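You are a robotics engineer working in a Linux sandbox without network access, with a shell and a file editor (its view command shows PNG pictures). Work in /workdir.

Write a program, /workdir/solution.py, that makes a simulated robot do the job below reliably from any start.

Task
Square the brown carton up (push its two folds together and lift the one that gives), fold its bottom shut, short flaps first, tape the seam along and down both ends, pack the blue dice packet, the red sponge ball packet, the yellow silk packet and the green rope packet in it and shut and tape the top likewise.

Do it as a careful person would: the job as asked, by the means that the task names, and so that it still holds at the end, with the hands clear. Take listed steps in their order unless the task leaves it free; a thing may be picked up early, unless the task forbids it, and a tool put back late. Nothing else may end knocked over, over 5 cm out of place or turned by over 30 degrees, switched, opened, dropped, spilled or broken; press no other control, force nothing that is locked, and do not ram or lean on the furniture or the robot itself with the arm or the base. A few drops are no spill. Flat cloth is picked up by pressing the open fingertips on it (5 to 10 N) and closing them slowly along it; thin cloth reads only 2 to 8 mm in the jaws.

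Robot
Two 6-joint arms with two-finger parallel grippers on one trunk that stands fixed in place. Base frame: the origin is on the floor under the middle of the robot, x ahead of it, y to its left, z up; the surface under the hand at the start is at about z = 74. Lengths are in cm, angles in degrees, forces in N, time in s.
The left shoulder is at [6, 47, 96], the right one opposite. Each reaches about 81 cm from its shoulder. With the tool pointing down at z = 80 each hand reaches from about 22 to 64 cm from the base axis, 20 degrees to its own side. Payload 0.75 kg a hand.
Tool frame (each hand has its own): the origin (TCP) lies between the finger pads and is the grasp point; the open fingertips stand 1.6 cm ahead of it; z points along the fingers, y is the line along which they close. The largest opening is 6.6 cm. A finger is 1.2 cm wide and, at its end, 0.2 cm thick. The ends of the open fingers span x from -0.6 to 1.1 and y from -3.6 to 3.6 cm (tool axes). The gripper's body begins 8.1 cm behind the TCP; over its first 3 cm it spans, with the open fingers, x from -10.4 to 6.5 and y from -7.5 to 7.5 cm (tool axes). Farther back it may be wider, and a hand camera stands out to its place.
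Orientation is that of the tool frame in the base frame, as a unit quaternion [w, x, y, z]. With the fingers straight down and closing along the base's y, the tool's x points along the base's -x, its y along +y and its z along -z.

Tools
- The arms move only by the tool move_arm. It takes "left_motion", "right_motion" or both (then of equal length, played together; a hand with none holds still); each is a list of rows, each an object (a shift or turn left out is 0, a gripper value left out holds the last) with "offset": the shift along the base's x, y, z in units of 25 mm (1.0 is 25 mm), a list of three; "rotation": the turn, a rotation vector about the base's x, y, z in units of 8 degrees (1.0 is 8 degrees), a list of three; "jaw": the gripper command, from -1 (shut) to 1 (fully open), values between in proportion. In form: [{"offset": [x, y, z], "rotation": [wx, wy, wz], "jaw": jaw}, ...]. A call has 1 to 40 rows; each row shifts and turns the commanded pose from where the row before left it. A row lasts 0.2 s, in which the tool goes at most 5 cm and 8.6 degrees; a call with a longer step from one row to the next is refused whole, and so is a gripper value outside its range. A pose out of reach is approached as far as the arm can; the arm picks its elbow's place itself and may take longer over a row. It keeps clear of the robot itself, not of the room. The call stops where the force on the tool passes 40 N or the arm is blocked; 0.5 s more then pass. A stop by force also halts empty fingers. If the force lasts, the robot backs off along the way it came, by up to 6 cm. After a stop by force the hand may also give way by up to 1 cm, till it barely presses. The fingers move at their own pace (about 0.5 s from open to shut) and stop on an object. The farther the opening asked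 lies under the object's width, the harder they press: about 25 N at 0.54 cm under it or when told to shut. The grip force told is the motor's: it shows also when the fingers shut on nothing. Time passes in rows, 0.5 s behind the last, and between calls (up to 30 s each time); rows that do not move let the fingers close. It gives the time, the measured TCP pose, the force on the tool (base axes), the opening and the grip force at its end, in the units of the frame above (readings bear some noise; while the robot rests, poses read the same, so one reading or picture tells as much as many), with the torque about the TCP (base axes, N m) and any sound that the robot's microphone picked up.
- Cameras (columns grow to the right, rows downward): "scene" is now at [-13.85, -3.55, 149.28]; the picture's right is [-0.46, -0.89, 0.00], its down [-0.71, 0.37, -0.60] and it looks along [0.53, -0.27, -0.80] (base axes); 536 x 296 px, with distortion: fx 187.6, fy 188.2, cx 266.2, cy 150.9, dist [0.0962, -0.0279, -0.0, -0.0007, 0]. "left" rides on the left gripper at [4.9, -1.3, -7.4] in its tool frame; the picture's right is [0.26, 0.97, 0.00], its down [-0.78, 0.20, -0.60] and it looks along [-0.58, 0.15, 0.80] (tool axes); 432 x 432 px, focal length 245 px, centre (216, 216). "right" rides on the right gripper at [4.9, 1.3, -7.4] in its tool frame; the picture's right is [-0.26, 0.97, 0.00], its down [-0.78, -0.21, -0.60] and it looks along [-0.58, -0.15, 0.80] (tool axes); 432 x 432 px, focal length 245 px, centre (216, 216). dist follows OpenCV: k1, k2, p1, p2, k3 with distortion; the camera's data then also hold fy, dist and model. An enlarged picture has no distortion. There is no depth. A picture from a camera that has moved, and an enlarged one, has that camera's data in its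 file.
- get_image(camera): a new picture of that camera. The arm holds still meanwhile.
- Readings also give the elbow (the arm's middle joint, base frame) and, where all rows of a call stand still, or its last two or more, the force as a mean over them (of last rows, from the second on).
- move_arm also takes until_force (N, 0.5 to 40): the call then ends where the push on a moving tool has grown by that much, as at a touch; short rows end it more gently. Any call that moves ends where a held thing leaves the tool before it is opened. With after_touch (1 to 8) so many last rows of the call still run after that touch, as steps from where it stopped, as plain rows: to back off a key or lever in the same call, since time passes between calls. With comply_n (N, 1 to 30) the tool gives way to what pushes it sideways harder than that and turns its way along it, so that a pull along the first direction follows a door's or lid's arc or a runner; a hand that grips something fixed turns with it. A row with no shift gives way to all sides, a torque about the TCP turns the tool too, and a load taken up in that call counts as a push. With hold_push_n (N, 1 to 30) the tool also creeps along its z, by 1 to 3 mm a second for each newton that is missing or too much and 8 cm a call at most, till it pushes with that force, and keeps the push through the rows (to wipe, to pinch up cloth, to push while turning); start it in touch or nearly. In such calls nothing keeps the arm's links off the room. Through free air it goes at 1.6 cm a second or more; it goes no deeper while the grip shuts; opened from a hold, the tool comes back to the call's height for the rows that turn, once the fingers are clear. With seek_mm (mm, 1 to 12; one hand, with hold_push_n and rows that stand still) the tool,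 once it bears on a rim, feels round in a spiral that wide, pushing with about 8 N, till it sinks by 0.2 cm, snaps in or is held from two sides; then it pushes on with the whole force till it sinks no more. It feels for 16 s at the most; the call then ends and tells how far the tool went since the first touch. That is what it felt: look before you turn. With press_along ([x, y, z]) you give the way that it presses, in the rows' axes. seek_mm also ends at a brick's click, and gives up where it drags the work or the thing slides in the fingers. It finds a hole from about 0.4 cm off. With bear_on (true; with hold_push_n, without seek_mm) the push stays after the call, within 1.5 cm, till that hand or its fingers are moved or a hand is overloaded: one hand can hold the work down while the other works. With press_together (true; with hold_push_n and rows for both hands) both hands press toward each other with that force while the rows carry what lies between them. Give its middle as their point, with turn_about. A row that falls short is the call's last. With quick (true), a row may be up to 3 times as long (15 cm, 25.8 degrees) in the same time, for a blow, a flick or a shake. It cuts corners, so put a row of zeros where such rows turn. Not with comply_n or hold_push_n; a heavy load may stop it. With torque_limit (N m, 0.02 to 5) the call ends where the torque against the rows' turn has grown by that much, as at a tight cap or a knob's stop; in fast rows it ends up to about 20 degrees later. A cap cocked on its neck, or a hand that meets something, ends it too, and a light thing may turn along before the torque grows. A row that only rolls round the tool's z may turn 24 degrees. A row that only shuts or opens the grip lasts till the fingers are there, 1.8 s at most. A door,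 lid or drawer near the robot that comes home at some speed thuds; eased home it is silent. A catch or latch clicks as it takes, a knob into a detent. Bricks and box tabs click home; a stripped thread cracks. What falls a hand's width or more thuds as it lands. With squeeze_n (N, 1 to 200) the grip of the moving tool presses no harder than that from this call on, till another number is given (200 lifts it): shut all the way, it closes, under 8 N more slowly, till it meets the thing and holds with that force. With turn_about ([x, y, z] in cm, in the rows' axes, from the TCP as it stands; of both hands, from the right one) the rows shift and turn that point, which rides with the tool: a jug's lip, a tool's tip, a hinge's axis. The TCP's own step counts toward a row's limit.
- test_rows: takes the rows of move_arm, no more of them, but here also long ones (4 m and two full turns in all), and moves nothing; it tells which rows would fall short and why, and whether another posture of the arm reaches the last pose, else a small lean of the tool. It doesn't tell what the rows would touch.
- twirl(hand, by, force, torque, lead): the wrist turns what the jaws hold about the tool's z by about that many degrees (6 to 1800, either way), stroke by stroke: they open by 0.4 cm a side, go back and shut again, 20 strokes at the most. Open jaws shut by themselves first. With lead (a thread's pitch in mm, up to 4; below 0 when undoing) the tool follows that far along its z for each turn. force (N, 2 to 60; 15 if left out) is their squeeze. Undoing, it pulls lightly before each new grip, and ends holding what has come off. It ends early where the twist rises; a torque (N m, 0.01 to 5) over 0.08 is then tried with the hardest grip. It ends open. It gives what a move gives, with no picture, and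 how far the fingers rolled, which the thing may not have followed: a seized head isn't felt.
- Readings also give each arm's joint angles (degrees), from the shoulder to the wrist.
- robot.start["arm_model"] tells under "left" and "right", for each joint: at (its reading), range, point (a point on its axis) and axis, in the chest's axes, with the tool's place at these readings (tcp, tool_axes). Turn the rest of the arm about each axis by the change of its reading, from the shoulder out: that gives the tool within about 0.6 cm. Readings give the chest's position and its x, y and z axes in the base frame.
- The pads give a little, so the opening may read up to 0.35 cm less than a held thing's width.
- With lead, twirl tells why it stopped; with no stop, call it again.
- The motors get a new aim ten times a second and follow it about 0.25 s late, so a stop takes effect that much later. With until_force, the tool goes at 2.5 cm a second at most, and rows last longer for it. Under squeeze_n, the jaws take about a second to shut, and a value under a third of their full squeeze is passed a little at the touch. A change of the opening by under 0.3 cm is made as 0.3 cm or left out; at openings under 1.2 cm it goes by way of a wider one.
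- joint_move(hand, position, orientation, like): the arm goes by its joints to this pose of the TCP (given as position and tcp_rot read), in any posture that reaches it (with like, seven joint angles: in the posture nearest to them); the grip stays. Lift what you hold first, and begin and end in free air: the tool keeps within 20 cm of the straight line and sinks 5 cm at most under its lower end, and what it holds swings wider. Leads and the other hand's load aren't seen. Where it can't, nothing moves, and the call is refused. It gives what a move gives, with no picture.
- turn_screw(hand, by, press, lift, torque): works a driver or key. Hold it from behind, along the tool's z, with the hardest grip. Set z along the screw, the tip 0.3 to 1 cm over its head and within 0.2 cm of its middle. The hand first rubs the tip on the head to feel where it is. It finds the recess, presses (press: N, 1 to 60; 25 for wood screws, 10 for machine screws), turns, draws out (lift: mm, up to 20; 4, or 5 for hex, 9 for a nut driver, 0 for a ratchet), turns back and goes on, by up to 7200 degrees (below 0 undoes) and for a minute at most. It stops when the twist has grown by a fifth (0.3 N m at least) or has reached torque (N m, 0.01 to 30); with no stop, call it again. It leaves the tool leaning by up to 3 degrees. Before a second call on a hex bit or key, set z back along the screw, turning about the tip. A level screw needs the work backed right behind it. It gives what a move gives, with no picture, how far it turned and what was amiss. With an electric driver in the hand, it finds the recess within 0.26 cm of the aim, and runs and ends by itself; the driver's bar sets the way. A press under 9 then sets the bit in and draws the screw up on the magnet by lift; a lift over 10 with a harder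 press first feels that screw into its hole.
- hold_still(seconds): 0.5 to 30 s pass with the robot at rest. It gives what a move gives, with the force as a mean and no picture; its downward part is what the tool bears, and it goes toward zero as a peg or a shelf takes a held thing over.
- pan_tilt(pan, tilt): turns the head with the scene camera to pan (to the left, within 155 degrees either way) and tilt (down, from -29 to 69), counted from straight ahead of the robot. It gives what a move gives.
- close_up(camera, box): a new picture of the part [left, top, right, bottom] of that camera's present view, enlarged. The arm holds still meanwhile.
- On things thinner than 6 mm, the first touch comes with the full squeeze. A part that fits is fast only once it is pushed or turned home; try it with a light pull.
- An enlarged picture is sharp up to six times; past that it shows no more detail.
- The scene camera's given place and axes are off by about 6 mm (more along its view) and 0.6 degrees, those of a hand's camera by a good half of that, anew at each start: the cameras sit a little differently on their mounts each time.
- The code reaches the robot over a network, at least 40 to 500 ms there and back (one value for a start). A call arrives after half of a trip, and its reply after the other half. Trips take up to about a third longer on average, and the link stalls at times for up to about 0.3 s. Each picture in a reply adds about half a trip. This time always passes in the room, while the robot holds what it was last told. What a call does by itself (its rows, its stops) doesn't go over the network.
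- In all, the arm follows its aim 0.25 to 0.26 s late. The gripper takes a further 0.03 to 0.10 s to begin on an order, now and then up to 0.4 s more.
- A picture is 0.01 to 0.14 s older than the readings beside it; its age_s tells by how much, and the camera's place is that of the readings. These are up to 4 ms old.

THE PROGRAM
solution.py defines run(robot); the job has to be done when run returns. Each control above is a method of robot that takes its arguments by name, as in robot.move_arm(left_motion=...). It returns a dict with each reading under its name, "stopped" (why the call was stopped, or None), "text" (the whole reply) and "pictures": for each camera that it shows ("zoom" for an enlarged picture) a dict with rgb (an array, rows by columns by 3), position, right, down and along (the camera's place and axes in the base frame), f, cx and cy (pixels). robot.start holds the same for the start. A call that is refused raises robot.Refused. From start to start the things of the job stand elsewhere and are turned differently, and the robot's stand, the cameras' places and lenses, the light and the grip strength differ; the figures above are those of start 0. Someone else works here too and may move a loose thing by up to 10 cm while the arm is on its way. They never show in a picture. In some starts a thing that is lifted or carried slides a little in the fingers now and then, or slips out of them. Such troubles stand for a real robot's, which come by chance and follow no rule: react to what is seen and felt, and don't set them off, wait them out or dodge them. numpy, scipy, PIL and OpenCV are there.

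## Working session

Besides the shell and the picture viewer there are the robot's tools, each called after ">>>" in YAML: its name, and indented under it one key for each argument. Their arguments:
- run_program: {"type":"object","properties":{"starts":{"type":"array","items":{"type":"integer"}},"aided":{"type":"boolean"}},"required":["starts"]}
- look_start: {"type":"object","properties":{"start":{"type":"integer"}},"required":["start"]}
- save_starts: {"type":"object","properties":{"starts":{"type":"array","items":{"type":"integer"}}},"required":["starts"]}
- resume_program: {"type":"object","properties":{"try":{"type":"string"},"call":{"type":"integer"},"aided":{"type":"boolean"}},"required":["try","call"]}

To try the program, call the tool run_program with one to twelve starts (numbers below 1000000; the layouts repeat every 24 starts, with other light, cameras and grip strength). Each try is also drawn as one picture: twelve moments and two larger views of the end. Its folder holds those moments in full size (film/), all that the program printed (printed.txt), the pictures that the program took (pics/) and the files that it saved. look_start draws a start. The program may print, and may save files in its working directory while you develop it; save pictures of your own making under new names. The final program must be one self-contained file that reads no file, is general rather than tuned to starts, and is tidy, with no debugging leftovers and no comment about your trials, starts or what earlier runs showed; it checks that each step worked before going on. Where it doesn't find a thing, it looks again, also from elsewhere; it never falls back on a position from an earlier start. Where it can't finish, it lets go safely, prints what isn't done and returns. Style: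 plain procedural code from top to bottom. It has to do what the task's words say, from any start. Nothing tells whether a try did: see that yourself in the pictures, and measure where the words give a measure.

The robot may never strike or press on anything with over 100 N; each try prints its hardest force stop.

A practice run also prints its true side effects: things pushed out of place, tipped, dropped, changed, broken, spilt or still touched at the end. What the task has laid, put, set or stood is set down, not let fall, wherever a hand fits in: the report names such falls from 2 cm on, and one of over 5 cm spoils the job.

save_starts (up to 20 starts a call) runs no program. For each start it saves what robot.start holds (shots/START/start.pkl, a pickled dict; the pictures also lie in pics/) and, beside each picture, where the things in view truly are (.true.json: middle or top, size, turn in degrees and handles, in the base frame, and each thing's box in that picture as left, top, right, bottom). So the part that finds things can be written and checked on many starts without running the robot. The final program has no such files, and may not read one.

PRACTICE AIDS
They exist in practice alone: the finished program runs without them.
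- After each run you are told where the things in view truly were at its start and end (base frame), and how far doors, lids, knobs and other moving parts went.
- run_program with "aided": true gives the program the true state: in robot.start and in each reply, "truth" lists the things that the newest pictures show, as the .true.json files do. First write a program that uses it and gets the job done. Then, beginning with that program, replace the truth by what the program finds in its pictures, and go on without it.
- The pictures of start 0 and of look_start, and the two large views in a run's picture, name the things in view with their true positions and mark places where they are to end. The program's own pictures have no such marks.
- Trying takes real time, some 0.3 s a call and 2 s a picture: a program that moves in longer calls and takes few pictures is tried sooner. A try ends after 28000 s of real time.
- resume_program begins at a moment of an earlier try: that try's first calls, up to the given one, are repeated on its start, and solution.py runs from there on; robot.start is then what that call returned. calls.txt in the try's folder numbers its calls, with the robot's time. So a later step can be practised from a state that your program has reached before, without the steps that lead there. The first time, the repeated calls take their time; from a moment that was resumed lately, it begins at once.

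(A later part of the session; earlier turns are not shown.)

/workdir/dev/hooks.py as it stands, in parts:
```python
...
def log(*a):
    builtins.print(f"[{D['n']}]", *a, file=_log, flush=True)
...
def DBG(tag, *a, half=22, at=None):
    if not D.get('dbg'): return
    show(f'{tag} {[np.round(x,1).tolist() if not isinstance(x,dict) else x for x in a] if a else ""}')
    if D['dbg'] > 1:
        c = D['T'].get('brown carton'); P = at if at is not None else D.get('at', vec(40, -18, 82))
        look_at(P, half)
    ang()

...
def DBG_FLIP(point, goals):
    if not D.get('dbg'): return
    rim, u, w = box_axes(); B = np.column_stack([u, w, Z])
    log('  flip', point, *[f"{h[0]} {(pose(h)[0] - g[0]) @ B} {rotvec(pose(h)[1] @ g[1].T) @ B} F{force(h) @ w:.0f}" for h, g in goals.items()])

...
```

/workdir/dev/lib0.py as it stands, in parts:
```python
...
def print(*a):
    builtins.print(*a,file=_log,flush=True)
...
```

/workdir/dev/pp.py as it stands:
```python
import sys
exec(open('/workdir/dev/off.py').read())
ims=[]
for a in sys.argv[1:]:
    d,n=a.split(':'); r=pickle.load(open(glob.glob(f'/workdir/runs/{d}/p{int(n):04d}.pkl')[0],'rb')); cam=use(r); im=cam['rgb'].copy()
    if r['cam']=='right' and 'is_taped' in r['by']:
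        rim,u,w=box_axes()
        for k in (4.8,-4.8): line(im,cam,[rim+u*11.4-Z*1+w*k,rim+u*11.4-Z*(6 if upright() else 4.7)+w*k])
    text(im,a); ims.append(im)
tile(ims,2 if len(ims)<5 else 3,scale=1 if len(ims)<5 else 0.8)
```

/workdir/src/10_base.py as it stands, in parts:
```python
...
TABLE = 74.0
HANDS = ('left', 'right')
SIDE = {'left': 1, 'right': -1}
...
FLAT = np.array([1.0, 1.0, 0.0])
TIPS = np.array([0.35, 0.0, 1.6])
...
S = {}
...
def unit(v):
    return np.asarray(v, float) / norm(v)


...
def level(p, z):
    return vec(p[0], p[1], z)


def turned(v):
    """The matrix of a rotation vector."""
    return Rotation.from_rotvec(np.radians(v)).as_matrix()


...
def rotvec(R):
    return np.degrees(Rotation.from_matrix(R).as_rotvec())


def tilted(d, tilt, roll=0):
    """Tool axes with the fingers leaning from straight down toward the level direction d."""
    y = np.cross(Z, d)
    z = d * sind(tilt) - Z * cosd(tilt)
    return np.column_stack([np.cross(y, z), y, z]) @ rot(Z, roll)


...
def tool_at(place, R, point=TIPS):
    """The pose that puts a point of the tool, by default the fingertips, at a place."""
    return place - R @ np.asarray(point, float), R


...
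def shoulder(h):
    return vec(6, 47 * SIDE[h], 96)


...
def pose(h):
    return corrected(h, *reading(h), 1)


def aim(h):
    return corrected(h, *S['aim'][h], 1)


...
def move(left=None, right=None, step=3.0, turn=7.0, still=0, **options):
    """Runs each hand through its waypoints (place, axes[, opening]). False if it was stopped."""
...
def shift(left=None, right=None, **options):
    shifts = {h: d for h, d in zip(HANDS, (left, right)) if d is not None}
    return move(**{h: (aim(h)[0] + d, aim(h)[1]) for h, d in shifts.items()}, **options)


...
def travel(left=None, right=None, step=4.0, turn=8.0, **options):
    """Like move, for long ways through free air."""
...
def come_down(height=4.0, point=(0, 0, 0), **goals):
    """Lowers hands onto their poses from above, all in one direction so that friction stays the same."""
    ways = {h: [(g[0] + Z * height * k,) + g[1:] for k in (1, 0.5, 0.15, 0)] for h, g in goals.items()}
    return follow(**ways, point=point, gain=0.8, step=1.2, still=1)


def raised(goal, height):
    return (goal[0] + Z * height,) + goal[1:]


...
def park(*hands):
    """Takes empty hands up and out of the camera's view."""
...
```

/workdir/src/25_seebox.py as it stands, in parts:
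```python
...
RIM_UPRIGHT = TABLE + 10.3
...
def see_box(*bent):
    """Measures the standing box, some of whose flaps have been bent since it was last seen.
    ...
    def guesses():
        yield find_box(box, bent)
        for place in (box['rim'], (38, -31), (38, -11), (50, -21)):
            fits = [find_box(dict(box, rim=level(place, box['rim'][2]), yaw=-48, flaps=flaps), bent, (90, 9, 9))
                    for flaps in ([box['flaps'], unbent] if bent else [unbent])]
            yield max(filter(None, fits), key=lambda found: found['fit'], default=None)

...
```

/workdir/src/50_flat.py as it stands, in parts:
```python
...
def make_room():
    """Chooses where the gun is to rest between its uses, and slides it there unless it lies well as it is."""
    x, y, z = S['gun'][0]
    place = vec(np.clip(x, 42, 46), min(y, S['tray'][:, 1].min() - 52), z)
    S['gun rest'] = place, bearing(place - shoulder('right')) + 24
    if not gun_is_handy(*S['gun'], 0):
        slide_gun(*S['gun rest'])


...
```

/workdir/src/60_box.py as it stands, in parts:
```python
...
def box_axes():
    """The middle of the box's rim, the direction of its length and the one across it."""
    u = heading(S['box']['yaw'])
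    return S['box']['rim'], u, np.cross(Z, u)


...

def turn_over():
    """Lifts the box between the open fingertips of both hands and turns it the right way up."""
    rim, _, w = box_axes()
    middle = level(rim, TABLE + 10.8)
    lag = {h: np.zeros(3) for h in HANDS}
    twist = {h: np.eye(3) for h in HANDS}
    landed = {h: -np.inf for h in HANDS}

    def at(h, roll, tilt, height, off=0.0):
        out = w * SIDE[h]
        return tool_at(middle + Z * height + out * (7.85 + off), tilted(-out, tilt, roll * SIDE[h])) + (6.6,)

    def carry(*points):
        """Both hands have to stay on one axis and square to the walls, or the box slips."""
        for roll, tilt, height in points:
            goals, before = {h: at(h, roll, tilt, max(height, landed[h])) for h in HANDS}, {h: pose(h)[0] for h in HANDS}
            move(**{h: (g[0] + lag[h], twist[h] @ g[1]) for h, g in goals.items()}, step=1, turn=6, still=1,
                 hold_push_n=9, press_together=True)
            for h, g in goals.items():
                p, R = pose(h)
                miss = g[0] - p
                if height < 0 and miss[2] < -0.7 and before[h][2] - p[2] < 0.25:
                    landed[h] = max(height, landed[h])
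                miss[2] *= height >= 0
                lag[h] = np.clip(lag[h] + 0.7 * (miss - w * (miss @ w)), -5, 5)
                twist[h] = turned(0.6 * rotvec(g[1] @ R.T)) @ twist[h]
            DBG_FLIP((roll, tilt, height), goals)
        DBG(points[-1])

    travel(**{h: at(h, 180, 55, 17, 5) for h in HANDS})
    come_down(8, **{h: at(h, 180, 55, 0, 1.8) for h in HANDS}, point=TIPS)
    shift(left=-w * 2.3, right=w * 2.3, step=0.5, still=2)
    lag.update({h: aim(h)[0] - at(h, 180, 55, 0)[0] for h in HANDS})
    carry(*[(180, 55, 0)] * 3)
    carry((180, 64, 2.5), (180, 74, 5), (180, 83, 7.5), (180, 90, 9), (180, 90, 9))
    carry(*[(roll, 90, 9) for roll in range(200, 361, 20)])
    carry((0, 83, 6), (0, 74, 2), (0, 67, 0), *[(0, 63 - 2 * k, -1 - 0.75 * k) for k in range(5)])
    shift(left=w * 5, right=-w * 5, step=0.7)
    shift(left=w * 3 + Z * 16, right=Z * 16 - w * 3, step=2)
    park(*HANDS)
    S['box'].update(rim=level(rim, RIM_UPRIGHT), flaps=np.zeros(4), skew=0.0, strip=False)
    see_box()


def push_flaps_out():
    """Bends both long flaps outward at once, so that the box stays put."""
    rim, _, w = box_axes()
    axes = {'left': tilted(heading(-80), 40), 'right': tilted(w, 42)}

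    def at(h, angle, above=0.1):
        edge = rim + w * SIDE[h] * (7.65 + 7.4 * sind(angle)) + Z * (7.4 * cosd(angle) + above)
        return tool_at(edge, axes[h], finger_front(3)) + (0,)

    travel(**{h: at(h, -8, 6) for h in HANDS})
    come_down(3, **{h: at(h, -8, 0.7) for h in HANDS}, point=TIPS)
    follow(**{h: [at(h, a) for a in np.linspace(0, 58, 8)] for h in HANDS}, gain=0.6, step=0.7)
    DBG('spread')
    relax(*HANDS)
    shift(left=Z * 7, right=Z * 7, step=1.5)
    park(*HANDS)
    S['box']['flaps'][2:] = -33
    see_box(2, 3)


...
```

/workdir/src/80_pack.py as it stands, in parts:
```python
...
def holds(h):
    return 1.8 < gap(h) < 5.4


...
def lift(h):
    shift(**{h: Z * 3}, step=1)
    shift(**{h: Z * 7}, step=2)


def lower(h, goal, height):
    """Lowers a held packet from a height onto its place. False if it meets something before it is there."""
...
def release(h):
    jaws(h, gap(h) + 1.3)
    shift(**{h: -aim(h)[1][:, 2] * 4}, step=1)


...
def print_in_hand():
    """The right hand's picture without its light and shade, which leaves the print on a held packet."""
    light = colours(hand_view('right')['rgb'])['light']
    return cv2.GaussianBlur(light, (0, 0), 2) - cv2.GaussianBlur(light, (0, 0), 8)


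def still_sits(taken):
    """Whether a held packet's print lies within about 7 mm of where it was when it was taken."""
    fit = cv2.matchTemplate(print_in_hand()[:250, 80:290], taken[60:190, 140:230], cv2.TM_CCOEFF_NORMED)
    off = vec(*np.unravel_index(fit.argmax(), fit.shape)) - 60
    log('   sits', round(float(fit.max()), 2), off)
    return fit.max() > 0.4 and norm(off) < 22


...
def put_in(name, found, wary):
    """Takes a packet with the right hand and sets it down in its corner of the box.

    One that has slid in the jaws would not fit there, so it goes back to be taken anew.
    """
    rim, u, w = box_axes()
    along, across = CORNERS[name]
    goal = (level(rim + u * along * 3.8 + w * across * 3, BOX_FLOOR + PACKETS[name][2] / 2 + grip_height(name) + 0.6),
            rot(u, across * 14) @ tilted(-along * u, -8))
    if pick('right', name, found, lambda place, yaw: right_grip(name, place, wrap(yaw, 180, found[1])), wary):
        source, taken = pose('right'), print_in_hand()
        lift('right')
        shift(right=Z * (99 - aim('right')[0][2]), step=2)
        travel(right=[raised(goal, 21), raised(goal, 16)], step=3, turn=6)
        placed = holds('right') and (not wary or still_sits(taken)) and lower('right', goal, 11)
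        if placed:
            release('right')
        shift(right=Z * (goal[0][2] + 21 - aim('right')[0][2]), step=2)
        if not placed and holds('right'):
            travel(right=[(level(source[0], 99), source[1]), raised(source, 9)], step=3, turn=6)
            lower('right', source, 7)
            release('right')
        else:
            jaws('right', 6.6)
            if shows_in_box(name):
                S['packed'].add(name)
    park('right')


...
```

```bash
cd /workdir; cat runs/171*/log.txt | cut -c1-110; cat runs/171*/printed.txt | tail -5
```

```text
[473] 169_start101 flip 0.42
[479] --- 85 180
[481] pressed box 86.6 90 tips 85.3 86.4 d 0.2 tilt 85 F 18 -12
[483] 0.8 box 86.7 90 tips 85.8 86.4 d 0.3 tilt 85 F 12 -14
[485] 1.7 box 88.6 96 tips 86.4 88.3 d 0.3 tilt 84 F 10 -13
[487] 1.5 box 90.2 96 tips 87.8 89.9 d 0.3 tilt 85 F 12 -15
[489] -1.2 box 89.8 96 tips 87.5 89.4 d 0.4 tilt 85 F 20 -19
[491] -1.4 box 88.2 96 tips 86.3 87.9 d 0.3 tilt 84 F 15 -18
[493] -1.4 box 86.9 91 tips 85.0 86.6 d 0.3 tilt 84 F 16 -20
[499] box [ 40.7 -16.   91.6] -7 fit 0.85 err [0.3 0. ] 0 skew -0/-0 [90 90 91 88] [90 93 90 90]
[505] --- 80 180
[507] pressed box 86.7 90 tips 84.3 85.4 d 1.3 tilt 80 F 18 -12
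[509] 0.8 box 86.7 90 tips 84.6 85.4 d 1.3 tilt 80 F 11 -13
[511] 1.7 box 88.6 98 tips 85.4 87.3 d 1.3 tilt 79 F 11 -14
[513] 1.5 box 90.3 100 tips 86.4 89.0 d 1.3 tilt 80 F 10 -15
[515] -1.2 box 89.7 100 tips 86.3 88.4 d 1.3 tilt 79 F 18 -18
[517] -1.4 box 88.2 96 tips 85.2 86.9 d 1.3 tilt 79 F 14 -18
[519] -1.4 box 86.8 91 tips 84.1 85.5 d 1.3 tilt 79 F 14 -18
[526] box [ 41.1 -15.9  91.6] -6 fit 0.83 err [0.1 0.1] 1 skew -2/-0 [90 90 92 88] [90 92 90 90]
[532] --- 76 180
[534] pressed box 86.6 90 tips 83.7 84.9 d 1.7 tilt 76 F 18 -12
[536] 0.8 box 86.6 90 tips 84.2 84.8 d 1.8 tilt 75 F 11 -13
[538] 1.7 box 88.5 97 tips 85.0 86.6 d 1.9 tilt 76 F 11 -14
[540] 1.5 box 90.1 101 tips 85.9 88.3 d 1.8 tilt 75 F 10 -15
[542] -1.2 box 89.7 99 tips 85.8 87.8 d 1.9 tilt 75 F 18 -20
[544] -1.4 box 88.1 95 tips 84.7 86.3 d 1.8 tilt 75 F 13 -19
[546] -1.4 box 86.7 90 tips 83.4 84.9 d 1.8 tilt 75 F 17 -20
[553] box [ 41.9 -15.8  91.6] -6 fit 0.84 err [0.3 0.1] -0 skew -0/0 [90 90 92 88] [90 92 90 90]
[559] --- 80 0
[561] pressed box 86.6 90 tips 83.3 84.3 d 2.3 tilt 80 F 18 -13
[563] 0.8 box 86.7 90 tips 83.8 84.3 d 2.4 tilt 79 F 10 -13
[565] 1.7 box 88.6 98 tips 84.6 86.2 d 2.4 tilt 79 F 12 -14
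[567] 1.5 box 90.3 100 tips 85.4 87.9 d 2.4 tilt 80 F 12 -14
[569] -1.2 box 89.8 100 tips 85.1 87.4 d 2.4 tilt 80 F 24 -18
[571] -1.4 box 88.4 97 tips 84.1 86.0 d 2.4 tilt 79 F 16 -20
[573] -1.4 box 86.9 91 tips 83.0 84.5 d 2.4 tilt 79 F 15 -18
[580] box [ 42.5 -15.6  91.6] -6 fit 0.87 err [0.3 0.1] -0 skew -0/0 [90 90 92 88] [90 92 90 90]
[586] --- 76 0
[588] pressed box 86.6 90 tips 83.4 84.4 d 2.2 tilt 76 F 18 -12
[590] 0.8 box 86.6 90 tips 83.8 84.3 d 2.3 tilt 75 F 11 -12
[592] 1.7 box 88.4 97 tips 84.7 86.1 d 2.3 tilt 75 F 12 -14
[594] 1.5 box 90.0 100 tips 85.4 87.7 d 2.3 tilt 75 F 9 -16
[596] -1.2 box 89.6 100 tips 85.2 87.3 d 2.3 tilt 75 F 21 -19
[598] -1.4 box 88.1 95 tips 84.3 85.8 d 2.3 tilt 75 F 14 -17
[600] -1.4 box 86.8 91 tips 83.0 84.5 d 2.3 tilt 75 F 17 -18
[607] box [ 43.2 -15.5  91.6] -6 fit 0.90 err [0.3 0.1] 0 skew 0/-0 [90 90 92 87] [90 92 90 90]
[613] --- 72 0
[615] pressed box 86.7 90 tips 83.3 84.1 d 2.6 tilt 71 F 19 -12
[617] 0.8 box 86.6 90 tips 83.9 84.1 d 2.5 tilt 71 F 11 -13
[619] 1.7 box 87.0 91 tips 84.8 85.8 d 1.2 tilt 71 F 10 -14
[621] 1.5 box 87.6 94 tips 85.7 87.4 d 0.2 tilt 71 F 10 -15
[623] -1.2 box 87.7 94 tips 85.5 87.1 d 0.6 tilt 71 F 19 -19
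[625] -1.4 box 87.8 94 tips 84.3 85.8 d 2.0 tilt 71 F 12 -18
[627] -1.4 box 88.0 95 tips 82.8 84.4 d 3.6 tilt 71 F 16 -18
[634] box [ 43.1 -15.1  91.6] -5 fit 0.88 err [0.3 0. ] 0 skew 0/0 [90 90 92 87] [90 92 90 90]
```

```bash
cd /workdir && cp -r src dev/src_169 && python3 - <<'E'
p='src/60_box.py'; s=open(p).read()
a=s.index('def turn_over():'); b=s.index('def push_flaps_out():')
s=s[:a]+'''def turn_over():
    """Lifts the box between the open fingertips of both hands and turns it the right way up.

    Fingertips only hold where they are nearly square to a wall. Near the table the tray leaves the left hand no room
    for that, so there the right one bears the box, and the left one, tilted and a little lower, only presses.
    """
    rim, _, w = box_axes()
    middle = level(rim, TABLE + 10.8)
    lag = {h: np.zeros(3) for h in HANDS}
    twist = {h: np.eye(3) for h in HANDS}

    def at(h, roll, height, low=0.0, off=0.0):
        dip, below = (40, 1.2) if h == 'left' else (8, 0)
        place = middle + Z * (height - below * low) + w * SIDE[h] * (7.85 + off)
        return tool_at(place, tilted(-w * SIDE[h], 90 - dip * low, roll * SIDE[h])) + (6.6,)

    def carry(*points):
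        """Both hands have to stay on one axis, or the box slips."""
        for point in points:
            goals = {h: at(h, *point) for h in HANDS}
            move(**{h: (g[0] + lag[h], twist[h] @ g[1]) for h, g in goals.items()}, step=1, turn=6, still=1,
                 hold_push_n=9, press_together=True)
            for h, g in goals.items():
                p, R = pose(h)
                miss = (g[0] - p) * (FLAT if point[1] < -2 else 1)
                lag[h] = np.clip(lag[h] + 0.7 * (miss - w * (miss @ w)), -5, 5)
                twist[h] = turned(0.6 * rotvec(g[1] @ R.T)) @ twist[h]
            DBG_FLIP(point, goals)
        DBG(points[-1])

    travel(**{h: at(h, 180, 17, 1, 4) for h in HANDS})
    come_down(8, **{h: at(h, 180, 0, 1, 1.8) for h in HANDS}, point=TIPS)
    shift(left=-w * 2.3, right=w * 2.3, step=0.5, still=2)
    lag.update({h: aim(h)[0] - at(h, 180, 0, 1)[0] for h in HANDS})
    carry(*[(180, 0, 1)] * 3)
    carry((180, 2.5, 1), (180, 5, 0.65), (180, 7.5, 0.3), (180, 9), (180, 9))
    carry(*[(roll, 9) for roll in range(200, 361, 20)])
    carry((0, 6, 0.2), (0, 3, 0.55), (0, 0.5, 0.85), *[(0, height, 1) for height in (-1.5, -3, -4, -4.8)])
    shift(left=w * 2.5, right=-w * 2.5, step=0.5)
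    shift(left=w * 2 + Z * 2, right=Z * 2 - w * 1.5, step=0.7)
    shift(left=w * 3 + Z * 16, right=Z * 16 - w * 3, step=2)
    park(*HANDS)
    S['box'].update(rim=level(rim, RIM_UPRIGHT), flaps=np.zeros(4), skew=0.0, strip=False)
    see_box()


'''+s[b:]
open(p,'w').write(s)
p='src/50_flat.py'; s=open(p).read()
s=s.replace("min(y, S['tray'][:, 1].min() - 52), z)","min(y, S['tray'][:, 1].min() - 52, -45), z)")
open(p,'w').write(s)
E
cat > dev/fl.py <<'E'
import re,sys,glob,numpy as np
for d in sorted(glob.glob(f'/workdir/runs/{sys.argv[1]}_*')):
    t=open(d+'/log.txt').read()
    if 'flip (' not in t: continue
    t=t[t.find('ck flip') if 'ck flip' in t else 0:t.find('ck flare') if 'ck flare' in t else None]
    rows=[]
    for l in t.splitlines():
        m=re.search(r'^\[(\d+)\]  ?l\[(.*?)\] F.*? r\[(.*?)\] F.*\[([-\d., ]+)\] (\S+) (\S+)$',l)
        if m:
            a,b,c=(np.array([float(x) for x in re.split('[ ,]+',g.strip())]) for g in m.groups()[1:4])
            rows.append((a,b,c,float(m.group(6)),m.group(1),float(m.group(5))))
    if len(sys.argv)>2:
        for a,b,c,tl,n,yaw in rows: print(n,f'L {a[2]:.1f} R {b[2]:.1f} box {c} d {c[2]-b[2]:.1f} dx {c[0]-b[0]:.1f} yaw {yaw:.0f} tilt {tl:.0f}')
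    else: print(d[-9:],'thud' if 'thud' in t else '    ','d',' '.join(f'{c[2]-b[2]:.1f}' for k,(a,b,c,*_) in enumerate(rows) if k in(3,5,8,13,17,19,21,24)),'| z',' '.join(f'{c[2]:.1f}' for a,b,c,*_ in rows[21:27]),'| tilt',' '.join(f'{r[3]:.0f}' for r in rows[19:26]),'| dx',' '.join(f'{c[0]-b[0]:.1f}' for k,(a,b,c,*_) in enumerate(rows) if k in(3,17,24)), *re.findall(r'MOVED (\w+ \w+)',t))
E
./go.sh pack "dict(flip=3)"
```

```text
built
```

>>> resume_program:
  try: "169_start101"
  call: 473
  aided: true

```text
start 101: the program ran to its end; ended at 1020 s after 87 calls; force stops 0; side effects: none; picture: runs/172_start101/film.png
truly, at the start (base frame, cm): blue dice packet middle [40.4, 16.0, 76.0], turned -93.0 degrees; brown carton inside top [42.6, -9.0, 81.8], turned -96.0 degrees; red sponge ball packet middle [47.4, 20.9, 76.5], turned -98.0 degrees; yellow silk packet middle [53.5, 15.3, 75.8], turned -94.0 degrees; green rope packet middle [60.0, 18.6, 76.3], turned -99.0 degrees; brown carton front bottom flap middle [38.2, -8.5, 74.2], turned to 0.0 degrees (shut 90.0, open 0.0); brown carton left bottom flap middle [39.0, -5.1, 74.8], turned to 0.0 degrees (shut 90.0, open 0.0); brown carton back bottom flap middle [36.8, -23.5, 75.1], turned to 0.0 degrees (shut 90.0, open 0.0); brown carton left wall middle [47.4, -5.9, 74.8], turned to 2.0 degrees (shut 90.0, open 0.0); brown carton back wall middle [45.6, -24.3, 75.1], turned to 178.0 degrees (shut 90.0, open 0.0); brown carton left top flap middle [55.9, -6.7, 74.8], turned to 0.0 degrees (shut 90.0, open 0.0); brown carton front top flap middle [55.9, -10.3, 74.2], turned to 0.0 degrees (shut 90.0, open 0.0)
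truly, at the end (base frame, cm): brown carton middle [40.0, -21.4, 79.2], turned 177.0 degrees; blue dice packet middle [40.4, 16.0, 76.0], turned -93.0 degrees; red sponge ball packet middle [47.4, 20.9, 76.5], turned -98.0 degrees; yellow silk packet middle [53.5, 15.3, 75.8], turned -94.0 degrees; green rope packet middle [60.0, 18.6, 76.3], turned -99.0 degrees; brown carton front top flap middle [39.9, -23.2, 87.7], turned to -28.0 degrees (shut 90.0, open 0.0); red tape gun middle [46.0, -46.4, 76.9], turned 25.0 degrees; brown carton right top flap middle [29.2, -13.1, 87.7], turned to 0.1 degrees (shut 90.0, open 0.0); brown carton right wall middle [29.2, -13.1, 79.2], turned to 90.1 degrees (shut 90.0, open 0.0)
truly, parts that move: brown carton front bottom flap turns from 90 (shut) to 0 (open) degrees: 0 at the start, 0 to 90.2 on the way, 90.1 at the end; brown carton left bottom flap turns from 90 (shut) to 0 (open) degrees: 0 at the start, 0 to 94.2 on the way, 89.8 at the end; brown carton back bottom flap turns from 90 (shut) to 0 (open) degrees: 0 at the start, 0 to 90.6 on the way, 90.1 at the end; brown carton left wall turns from 90 (shut) to 0 (open) degrees: 2 at the start, 2 to 90.1 on the way, 90.1 at the end; brown carton back wall turns from 90 (shut) to 0 (open) degrees: 178 at the start, 89.9 to 178 on the way, 89.9 at the end; brown carton left top flap turns from 90 (shut) to 0 (open) degrees: 0 at the start, 0 to 0 on the way, -0 at the end; brown carton front top flap turns from 90 (shut) to 0 (open) degrees: 0 at the start, -57.7 to 1 on the way, -28 at the end; brown carton right bottom flap turns from 90 (shut) to 0 (open) degrees: 94.1 at the start, 90 to 94.1 on the way, 90 at the end
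```

```bash
cd /workdir; python3 dev/fl.py 172 v; grep " box \[\|STOP\|>>\|MOVED" runs/172*/log.txt | cut -c1-130; cat runs/172*/printed.txt | tail -5
```

```text
480 L 82.9 R 84.9 box [ 39.1 -23.6  86.6] d 1.7 dx -0.3 yaw -6 tilt 90
482 L 82.7 R 84.9 box [ 39.4 -23.5  86.6] d 1.7 dx -0.2 yaw -6 tilt 90
484 L 82.2 R 84.9 box [ 39.5 -23.4  86.6] d 1.7 dx -0.2 yaw -6 tilt 90
486 L 82.1 R 84.9 box [ 39.5 -23.2  86.6] d 1.7 dx -0.2 yaw -6 tilt 90
489 L 84.7 R 86.7 box [ 39.4 -22.9  88.4] d 1.7 dx -0.2 yaw -7 tilt 97
491 L 89.1 R 89.3 box [ 39.3 -22.9  91.1] d 1.8 dx -0.2 yaw -7 tilt 92
493 L 92.6 R 92.2 box [ 39.1 -22.9  94. ] d 1.8 dx -0.3 yaw -7 tilt 89
495 L 96.4 R 93.6 box [ 38.8 -22.9  95.4] d 1.8 dx -0.3 yaw -6 tilt 81
497 L 94.4 R 94.0 box [ 38.5 -22.5  95.7] d 1.7 dx -0.3 yaw -6 tilt 89
500 L 94.1 R 93.9 box [ 37.8 -22.4  95.5] d 1.6 dx -0.8 yaw -6 tilt 91
502 L 94.1 R 93.8 box [ 37.5 -22.3  95.1] d 1.3 dx -1.1 yaw -6 tilt 91
504 L 94.2 R 93.8 box [ 37.4 -22.3  94.6] d 0.8 dx -1.5 yaw -5 tilt 91
506 L 94.0 R 93.6 box [ 37.6 -22.4  94. ] d 0.4 dx -1.6 yaw 0 tilt 91
508 L 93.8 R 93.7 box [ 38.4 -23.1  93.5] d -0.2 dx -1.6 yaw 169 tilt 92
510 L 93.2 R 93.7 box [ 38.4 -23.2  93. ] d -0.7 dx -1.4 yaw 173 tilt 93
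512 L 93.3 R 93.9 box [ 38.5 -23.2  92.9] d -1.0 dx -1.0 yaw 172 tilt 93
514 L 93.3 R 94.0 box [ 38.9 -23.3  92.8] d -1.2 dx -0.5 yaw 173 tilt 92
516 L 93.4 R 94.0 box [ 39.5 -23.5  92.8] d -1.2 dx 0.1 yaw 173 tilt 91
519 L 90.7 R 91.8 box [ 39.3 -23.6  90.6] d -1.2 dx 0.1 yaw 173 tilt 92
521 L 86.6 R 87.9 box [ 38.2 -23.1  86.7] d -1.2 dx 0.0 yaw 174 tilt 94
523 L 84.6 R 85.3 box [ 38.7 -23.1  84.1] d -1.2 dx 0.1 yaw 174 tilt 95
525 L 82.1 R 83.3 box [ 39.  -23.2  82.1] d -1.2 dx 0.1 yaw 174 tilt 96
527 L 80.4 R 81.7 box [ 39.1 -23.2  80.5] d -1.2 dx 0.1 yaw 174 tilt 94
529 L 79.8 R 80.7 box [ 39.1 -23.1  79.5] d -1.2 dx 0.1 yaw 173 tilt 91
531 L 78.8 R 80.4 box [ 39.2 -23.   79.2] d -1.2 dx 0.0 yaw 173 tilt 90
534 L 77.9 R 79.9 box [ 38.6 -23.4  79.2] d -0.7 dx 0.7 yaw 173 tilt 90
536 L 80.1 R 81.3 box [ 38.6 -23.4  79.2] d -2.1 dx 1.0 yaw 173 tilt 90
[542] box [ 39.7 -15.6  84.3] -7 fit 0.98 err [0.2 0.2] 0 skew 0/0 [-1  1  1 -1] [0 0 1 0]
[560] box [ 40.6 -13.8  84.3] -4 fit 1.06 err [ 0.2 -0.1] -1 skew -1/-1 [ -1   1 -27 -28] [ -1   0 -27 -28]
```

```bash
cd /workdir && python3 - <<'E'
p='src/60_box.py'; s=open(p).read()
s=s.replace("""        dip, below = (40, 1.2) if h == 'left' else (8, 0)
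        place = middle + Z * (height - below * low) + w * SIDE[h] * (7.85 + off)
""","""        dip, height = (40, max(height - 1.2 * low, -4.4)) if h == 'left' else (8, height)
        place = middle + Z * height + w * SIDE[h] * (7.85 + off)
""")
s=s.replace("carry((180, 2.5, 1), (180, 5, 0.65), (180, 7.5, 0.3), (180, 9), (180, 9))","carry((180, 2, 1), (180, 4, 0.8), (180, 5.5, 0.6), (180, 7, 0.4), (180, 8, 0.25), (180, 8.5, 0.1), (180, 9))")
s=s.replace("shift(left=w * 2.5, right=-w * 2.5, step=0.5)","shift(left=w * 2.5 + Z * 1.5, right=Z * 0.5 - w * 2.5, step=0.5)")
open(p,'w').write(s)
E
sed -n '/ck pack/,/^\[66[0-9]\]/p' runs/169_start69/log.txt | cut -c1-150 | sed 's/  */ /g' | head -30; ls runs/169_start69/p06[2-5]*.pkl | tr '\n' ' ' | sed 's/runs.169_start69.//g'; python3 dev/pp.py 169_start69:620 169_start69:630 169_start69:635 169_start69:647 169_start69:649 169_start69:659
```

```text
[564] #### ck pack t=1080.5
[584] box [ 42.2 -21.4 84.3] -87 fit 0.95 err [0.4 0.2] 0 skew -0/-1 [ -1 -1 -33 -36] [ 0 -1 -27 -25]
[586] blue [34.5 18.8 76. ] 94 err [0.3 0.2] 0
[588] red [41. 24.5 76.5] 89 err [0.4 0.2] 0
[590] yellow [47.6 19.6 75.8] 93 err [0.3 0.2] 0
[592] green [53.8 23.8 76.3] 87 err [0.3 0.3] -1
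[594] blue [34.4 18.8 76. ] 94 err [0.2 0.2] 0
[596] left sees blue [34.2 19. 76. ] 273 err [-0. 0.4] -1
[600] left sees blue [34.2 19. 76. ] 273 err [-0. 0.4] -1
[612] lowered [ 0.1 -0.2 0.3]
[618] blue [30.1 -0.2 75.4] 118 err [0.1 0.3] 0
[619] box [ 42.2 -21.4 84.3] -86 fit 1.01 err [0.4 0.2] 1 skew -0/-1 [ 0 -1 -35 -36] [ 0 -1 -27 -25]
[621] right sees blue [29.6 0. 75.4] 117 err [-0.4 0.6] -1
[625] right sees blue [29.6 0. 75.4] 118 err [-0.4 0.6] 0
[635] sits 0.2 [-19. -48.]
[642] lowered [-0.1 0.1 1.7]
[648] blue [30.2 -1. 75.4] 118 err [0. 0.2] 0
[649] box [ 50.3 -27.3 84.3] -95 fit 0.23 err [-0.6 9.9] -39 skew 4/-0 [ 0 -2 -36 -39] [ 0 1 -27 -25]
[650] box [ 47.6 -26.9 84.3] -97 fit 0.27 err [-3.2 10.2] -41 skew 0/-0 [ -1 -3 -35 -37] [ 0 1 -27 -25]
[651] box [ 48.1 -31.3 84.3] -59 fit 0.26 err [-2.8 5.8] -3 skew -0/-0 [ 0 1 -34 -28] [ 0 1 -27 -25]
[652] box [ 48.1 -31.3 84.3] -60 fit 0.34 err [-2.8 5.8] -4 skew -0/-0 [ -2 1 -35 -29] [ 0 1 -27 -25]
[653] box [ 38.8 -40.2 84.3] -95 fit 0.32 err [-12. -3.1] -39 skew -1/-0 [ -1 -1 -35 -37] [ 0 1 -27 -25]
[654] box [ 39. -40.4 84.3] -94 fit 0.38 err [-11.8 -3.3] -38 skew 2/-0 [ 0 0 -36 -36] [ 0 1 -27 -25]
[655] box [36.3 -2. 84.3] -93 fit 0.25 err [-14.5 35.2] -37 skew -3/-0 [ 0 2 -36 -35] [ 0 1 -27 -25]
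[656] box [36.4 -2.2 84.3] -93 fit 0.32 err [-14.5 34.9] -37 skew -1/-0 [ 0 1 -35 -35] [ 0 1 -27 -25]
[657] box [ 58.2 -28.6 84.3] -97 fit 0.37 err [7.4 8.6] -41 skew 4/-0 [ 14 0 -35 -36] [ 0 1 -27 -25]
[658] box [ 58. -28.5 84.3] -98 fit 0.46 err [7.2 8.7] -42 skew 4/-0 [ 13 0 -35 -36] [ 0 1 -27 -25]
[660] box [ 49.4 -27.8 84.3] -96 fit 0.23 err [-1.4 9.3] -40 skew -0/-0 [ 0 -5 -34 -40] [ 0 1 -27 -25]
p0621.pkl p0625.pkl p0630.pkl p0635.pkl p0647.pkl p0648.pkl p0649.pkl p0650.pkl p0651.pkl p0652.pkl p0653.pkl p0654.pkl p0655.pkl p0656.pkl p0657.pkl p0658.pkl Traceback (most recent call last):
  File "/workdir/dev/pp.py", line 5, in <module>
    d,n=a.split(':'); r=pickle.load(open(glob.glob(f'/workdir/runs/{d}/p{int(n):04d}.pkl')[0],'rb')); cam=use(r); im=cam['rgb'].copy()
                                         ~~~~~~~~~~~~~~~~~~~~~~~~~~~~~~~~~~~~~~~~~~~~~~~~~^^^
IndexError: list index out of range
```

```bash
cd /workdir && python3 dev/pp.py 169_start69:619 169_start69:630 169_start69:635 169_start69:649 169_start69:651 169_start69:658;  sed -n '/^\[660\]/,/ck short2/p' runs/169_start69/log.txt | cut -c1-120 | sed 's/  */ /g' | grep -v "sees\|lowered" | head -50; sed -n 630,647p runs/169_start69/calls.txt | tr '\n' ';'
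```

```text
[660] box [ 49.4 -27.8 84.3] -96 fit 0.23 err [-1.4 9.3] -40 skew -0/-0 [ 0 -5 -34 -40] [ 0 1 -27 -25]
[661] box [ 50.5 -28.5 84.3] -91 fit 0.30 err [-0.4 8.7] -35 skew -1/-0 [ 1 -1 -35 -41] [ 0 1 -27 -25]
[662] box [ 48.1 -31.3 84.3] -59 fit 0.26 err [-2.8 5.8] -3 skew -0/-0 [ -1 1 -34 -28] [ 0 1 -27 -25]
[663] box [ 48.1 -31.4 84.3] -60 fit 0.34 err [-2.8 5.8] -4 skew -0/-0 [ -2 1 -35 -29] [ 0 1 -27 -25]
[664] box [ 41.7 -32. 84.3] -111 fit 0.31 err [-9.1 5.2] -55 skew -1/-0 [ 0 0 -35 -36] [ 0 1 -27 -25]
[665] box [36.6 -1.8 84.3] -91 fit 0.30 err [-14.2 35.3] -35 skew -1/-0 [ 0 3 -34 -37] [ 0 1 -27 -25]
[666] box [36.8 -1.7 84.3] -89 fit 0.34 err [-14.1 35.4] -33 skew -1/-0 [ 0 3 -35 -37] [ 0 1 -27 -25]
[667] box [ 57.9 -28.7 84.3] -99 fit 0.34 err [7.1 8.5] -43 skew 2/-0 [ 15 -1 -35 -35] [ 0 1 -27 -25]
[668] box [ 57.9 -28.5 84.3] -95 fit 0.45 err [7. 8.6] -39 skew 7/-0 [ 13 -1 -35 -31] [ 0 1 -27 -25]
[670] box [ 48.6 -23.7 84.3] -90 fit 0.20 err [-2.3 13.4] -34 skew -2/-0 [ -1 -1 -34 -35] [ 0 1 -27 -25]
[672] box [ 46.8 -20.7 84.3] -85 fit 0.18 err [-4.1 16.4] -29 skew -1/-0 [ 1 -1 -34 -40] [ 0 1 -27 -25]
[674] box [ 47.6 -30.6 84.3] -57 fit 0.25 err [-3.3 6.5] -1 skew -1/-0 [ 1 -2 -36 -30] [ 0 1 -27 -25]
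[676] box [ 49.7 -33.8 84.3] -57 fit 0.49 err [-1.1 3.4] -1 skew -2/-0 [ -1 4 -37 -27] [ 0 1 -27 -25]
[678] box [ 46.3 -29. 84.3] -49 fit 0.27 err [-4.5 8.2] 7 skew -3/-0 [ 1 4 -35 -35] [ 0 1 -27 -25]
[680] box [ 48.4 -31.7 84.3] -57 fit 0.44 err [-2.5 5.5] -1 skew -3/-0 [ 0 7 -36 -30] [ 0 1 -27 -25]
[682] box [ 51.6 -36.6 84.3] -56 fit 0.95 err [0.8 0.5] -0 skew -1/-0 [ -1 -2 -36 -27] [ 0 1 -27 -25]
[699] sits 0.95 [0. 0.]
[709] in box blue 34.296856
[713] red [41.4 24.5 76.5] 94 err [0.3 0.3] 1
[737] red [30.3 -0.2 75.9] 117 err [0.2 0.2] 0
[738] box [ 51.6 -37.2 84.3] -56 fit 0.99 err [ 0.7 -0.1] -0 skew 0/-0 [ 0 -1 -34 -29] [ 0 1 -27 -25]
[754] sits 0.95 [0. 0.]
[764] in box red 46.81944
[768] yellow [47.9 19.6 75.8] 93 err [0.5 0.3] 0
[792] yellow [30.1 0.2 75.2] 117 err [0.3 0.1] 0
[793] box [ 51.7 -37. 84.3] -57 fit 0.99 err [ 0.7 -0. ] -0 skew 1/-1 [ 0 0 -34 -29] [ 0 1 -27 -25]
[809] sits 0.85 [-5. 2.]
[819] in box yellow 36.030376
[823] green [54.2 23.8 76.3] 92 err [0.4 0.4] 2
[847] green [30.1 -0.2 75.7] 117 err [0.1 0.3] 0
[848] box [ 51.9 -37.1 84.3] -57 fit 0.97 err [ 0.8 -0.1] 0 skew -1/-1 [ 1 -1 -33 -29] [ 0 1 -27 -25]
[864] sits 0.89 [-42. -4.]
[877] green [31. -1.5 75.7] 117 err [0.2 0.2] 0
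[878] box [ 53.2 -39.4 84.3] -57 fit 0.96 err [ 0.8 -0.1] -0 skew -0/-1 [ 1 -3 -33 -29] [ 0 -2 -27 -25]
[894] sits 0.99 [0. 0.]
[900] MOVED red sponge ball packet [ 51.8 -32.9 76.9] [52.6, -32.3, 76.6] hand 6 ['release', 'jaws', 'move', 'call']
[900] MOVED green rope packet [ 47.3 -37. 78. ] [46.9, -37.4, 76.4] hand 2 ['release', 'jaws', 'move', 'call']
[904] in box green 29.327394
[907] box [ 53.2 -39.4 84.3] -57 fit 0.99 err [ 0.8 -0.2] -0 skew -0/-1 [ 1 -4 -33 -29] [ 0 -2 -27 -25]
[907] T blue dice packet [52.9, -46.4, 76.1] yaw=-54.0 tilt=0
[907] T red sponge ball packet [52.6, -32.3, 76.6] yaw=121.0 tilt=0
[907] T yellow silk packet [57.6, -41.8, 75.9] yaw=-56.0 tilt=0
[907] T green rope packet [46.9, -37.4, 76.4] yaw=125.0 tilt=0
[907] #### ck short2 t=1741.6
630 1185.3 s get_image;631 1187.0 s move_arm;632 1189.1 s move_arm;633 1191.3 s move_arm;634 1195.7 s move_arm;635 1195.9 s get_image;636 1197.5 s move_arm;637 1201.8 s move_arm;638 1203.2 s move_arm;639 1204.6 s move_arm;640 1206.2 s move_arm;641 1207.5 s move_arm;642 1209.1 s move_arm;643 1210.9 s move_arm;644 1212.7 s move_arm;645 1215.0 s move_arm;646 1219.8 s move_arm;647 1220.1 s close_up;
```

View /workdir/view/a.png

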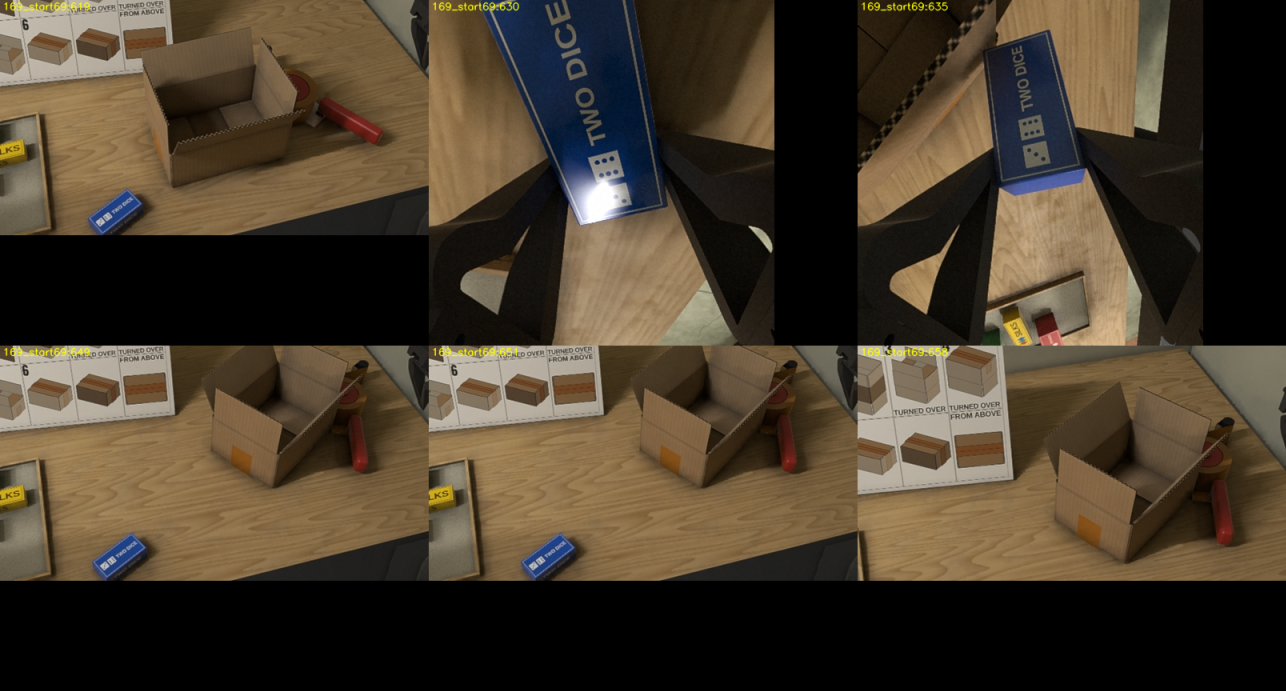

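```bash
cd /workdir && python3 - <<'E'
p='src/80_pack.py'; s=open(p).read()
old=s[s.index("        source, taken = pose('right'), print_in_hand()"):s.index("            lower('right', source, 7)")]
new='''        source, taken = pose('right'), print_in_hand()
        inward = unit((shoulder('right') - source[0]) * FLAT)
        way = [(level(source[0], 97), source[1]), (level(source[0] + inward * 4, 103), source[1])]
        lift('right')
        travel(right=way + [raised(goal, 25), raised(goal, 16)], step=3, turn=6)
        placed = holds('right') and (not wary or still_sits(taken)) and lower('right', goal, 11)
        if placed:
            release('right')
        shift(right=Z * (goal[0][2] + 25 - aim('right')[0][2]), step=2)
        if not placed and holds('right'):
            travel(right=way[::-1] + [raised(source, 9)], step=3, turn=6)
'''
s=s.replace(old,new)
s=s.replace('''    One that has slid in the jaws would not fit there, so it goes back to be taken anew.
''','''    One that has slid in the jaws would not fit there, so it goes back to be taken anew. The way over the flaps is
    high enough for it.
''')
open(p,'w').write(s)
p='src/25_seebox.py'; s=open(p).read()
s=s.replace("(38, -31), (38, -11), (50, -21)):","(38, -31), (38, -11), (50, -19), (50, -35)):")
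open(p,'w').write(s)
E
./go.sh end "dict(flip=3)"
```

```text
built
```

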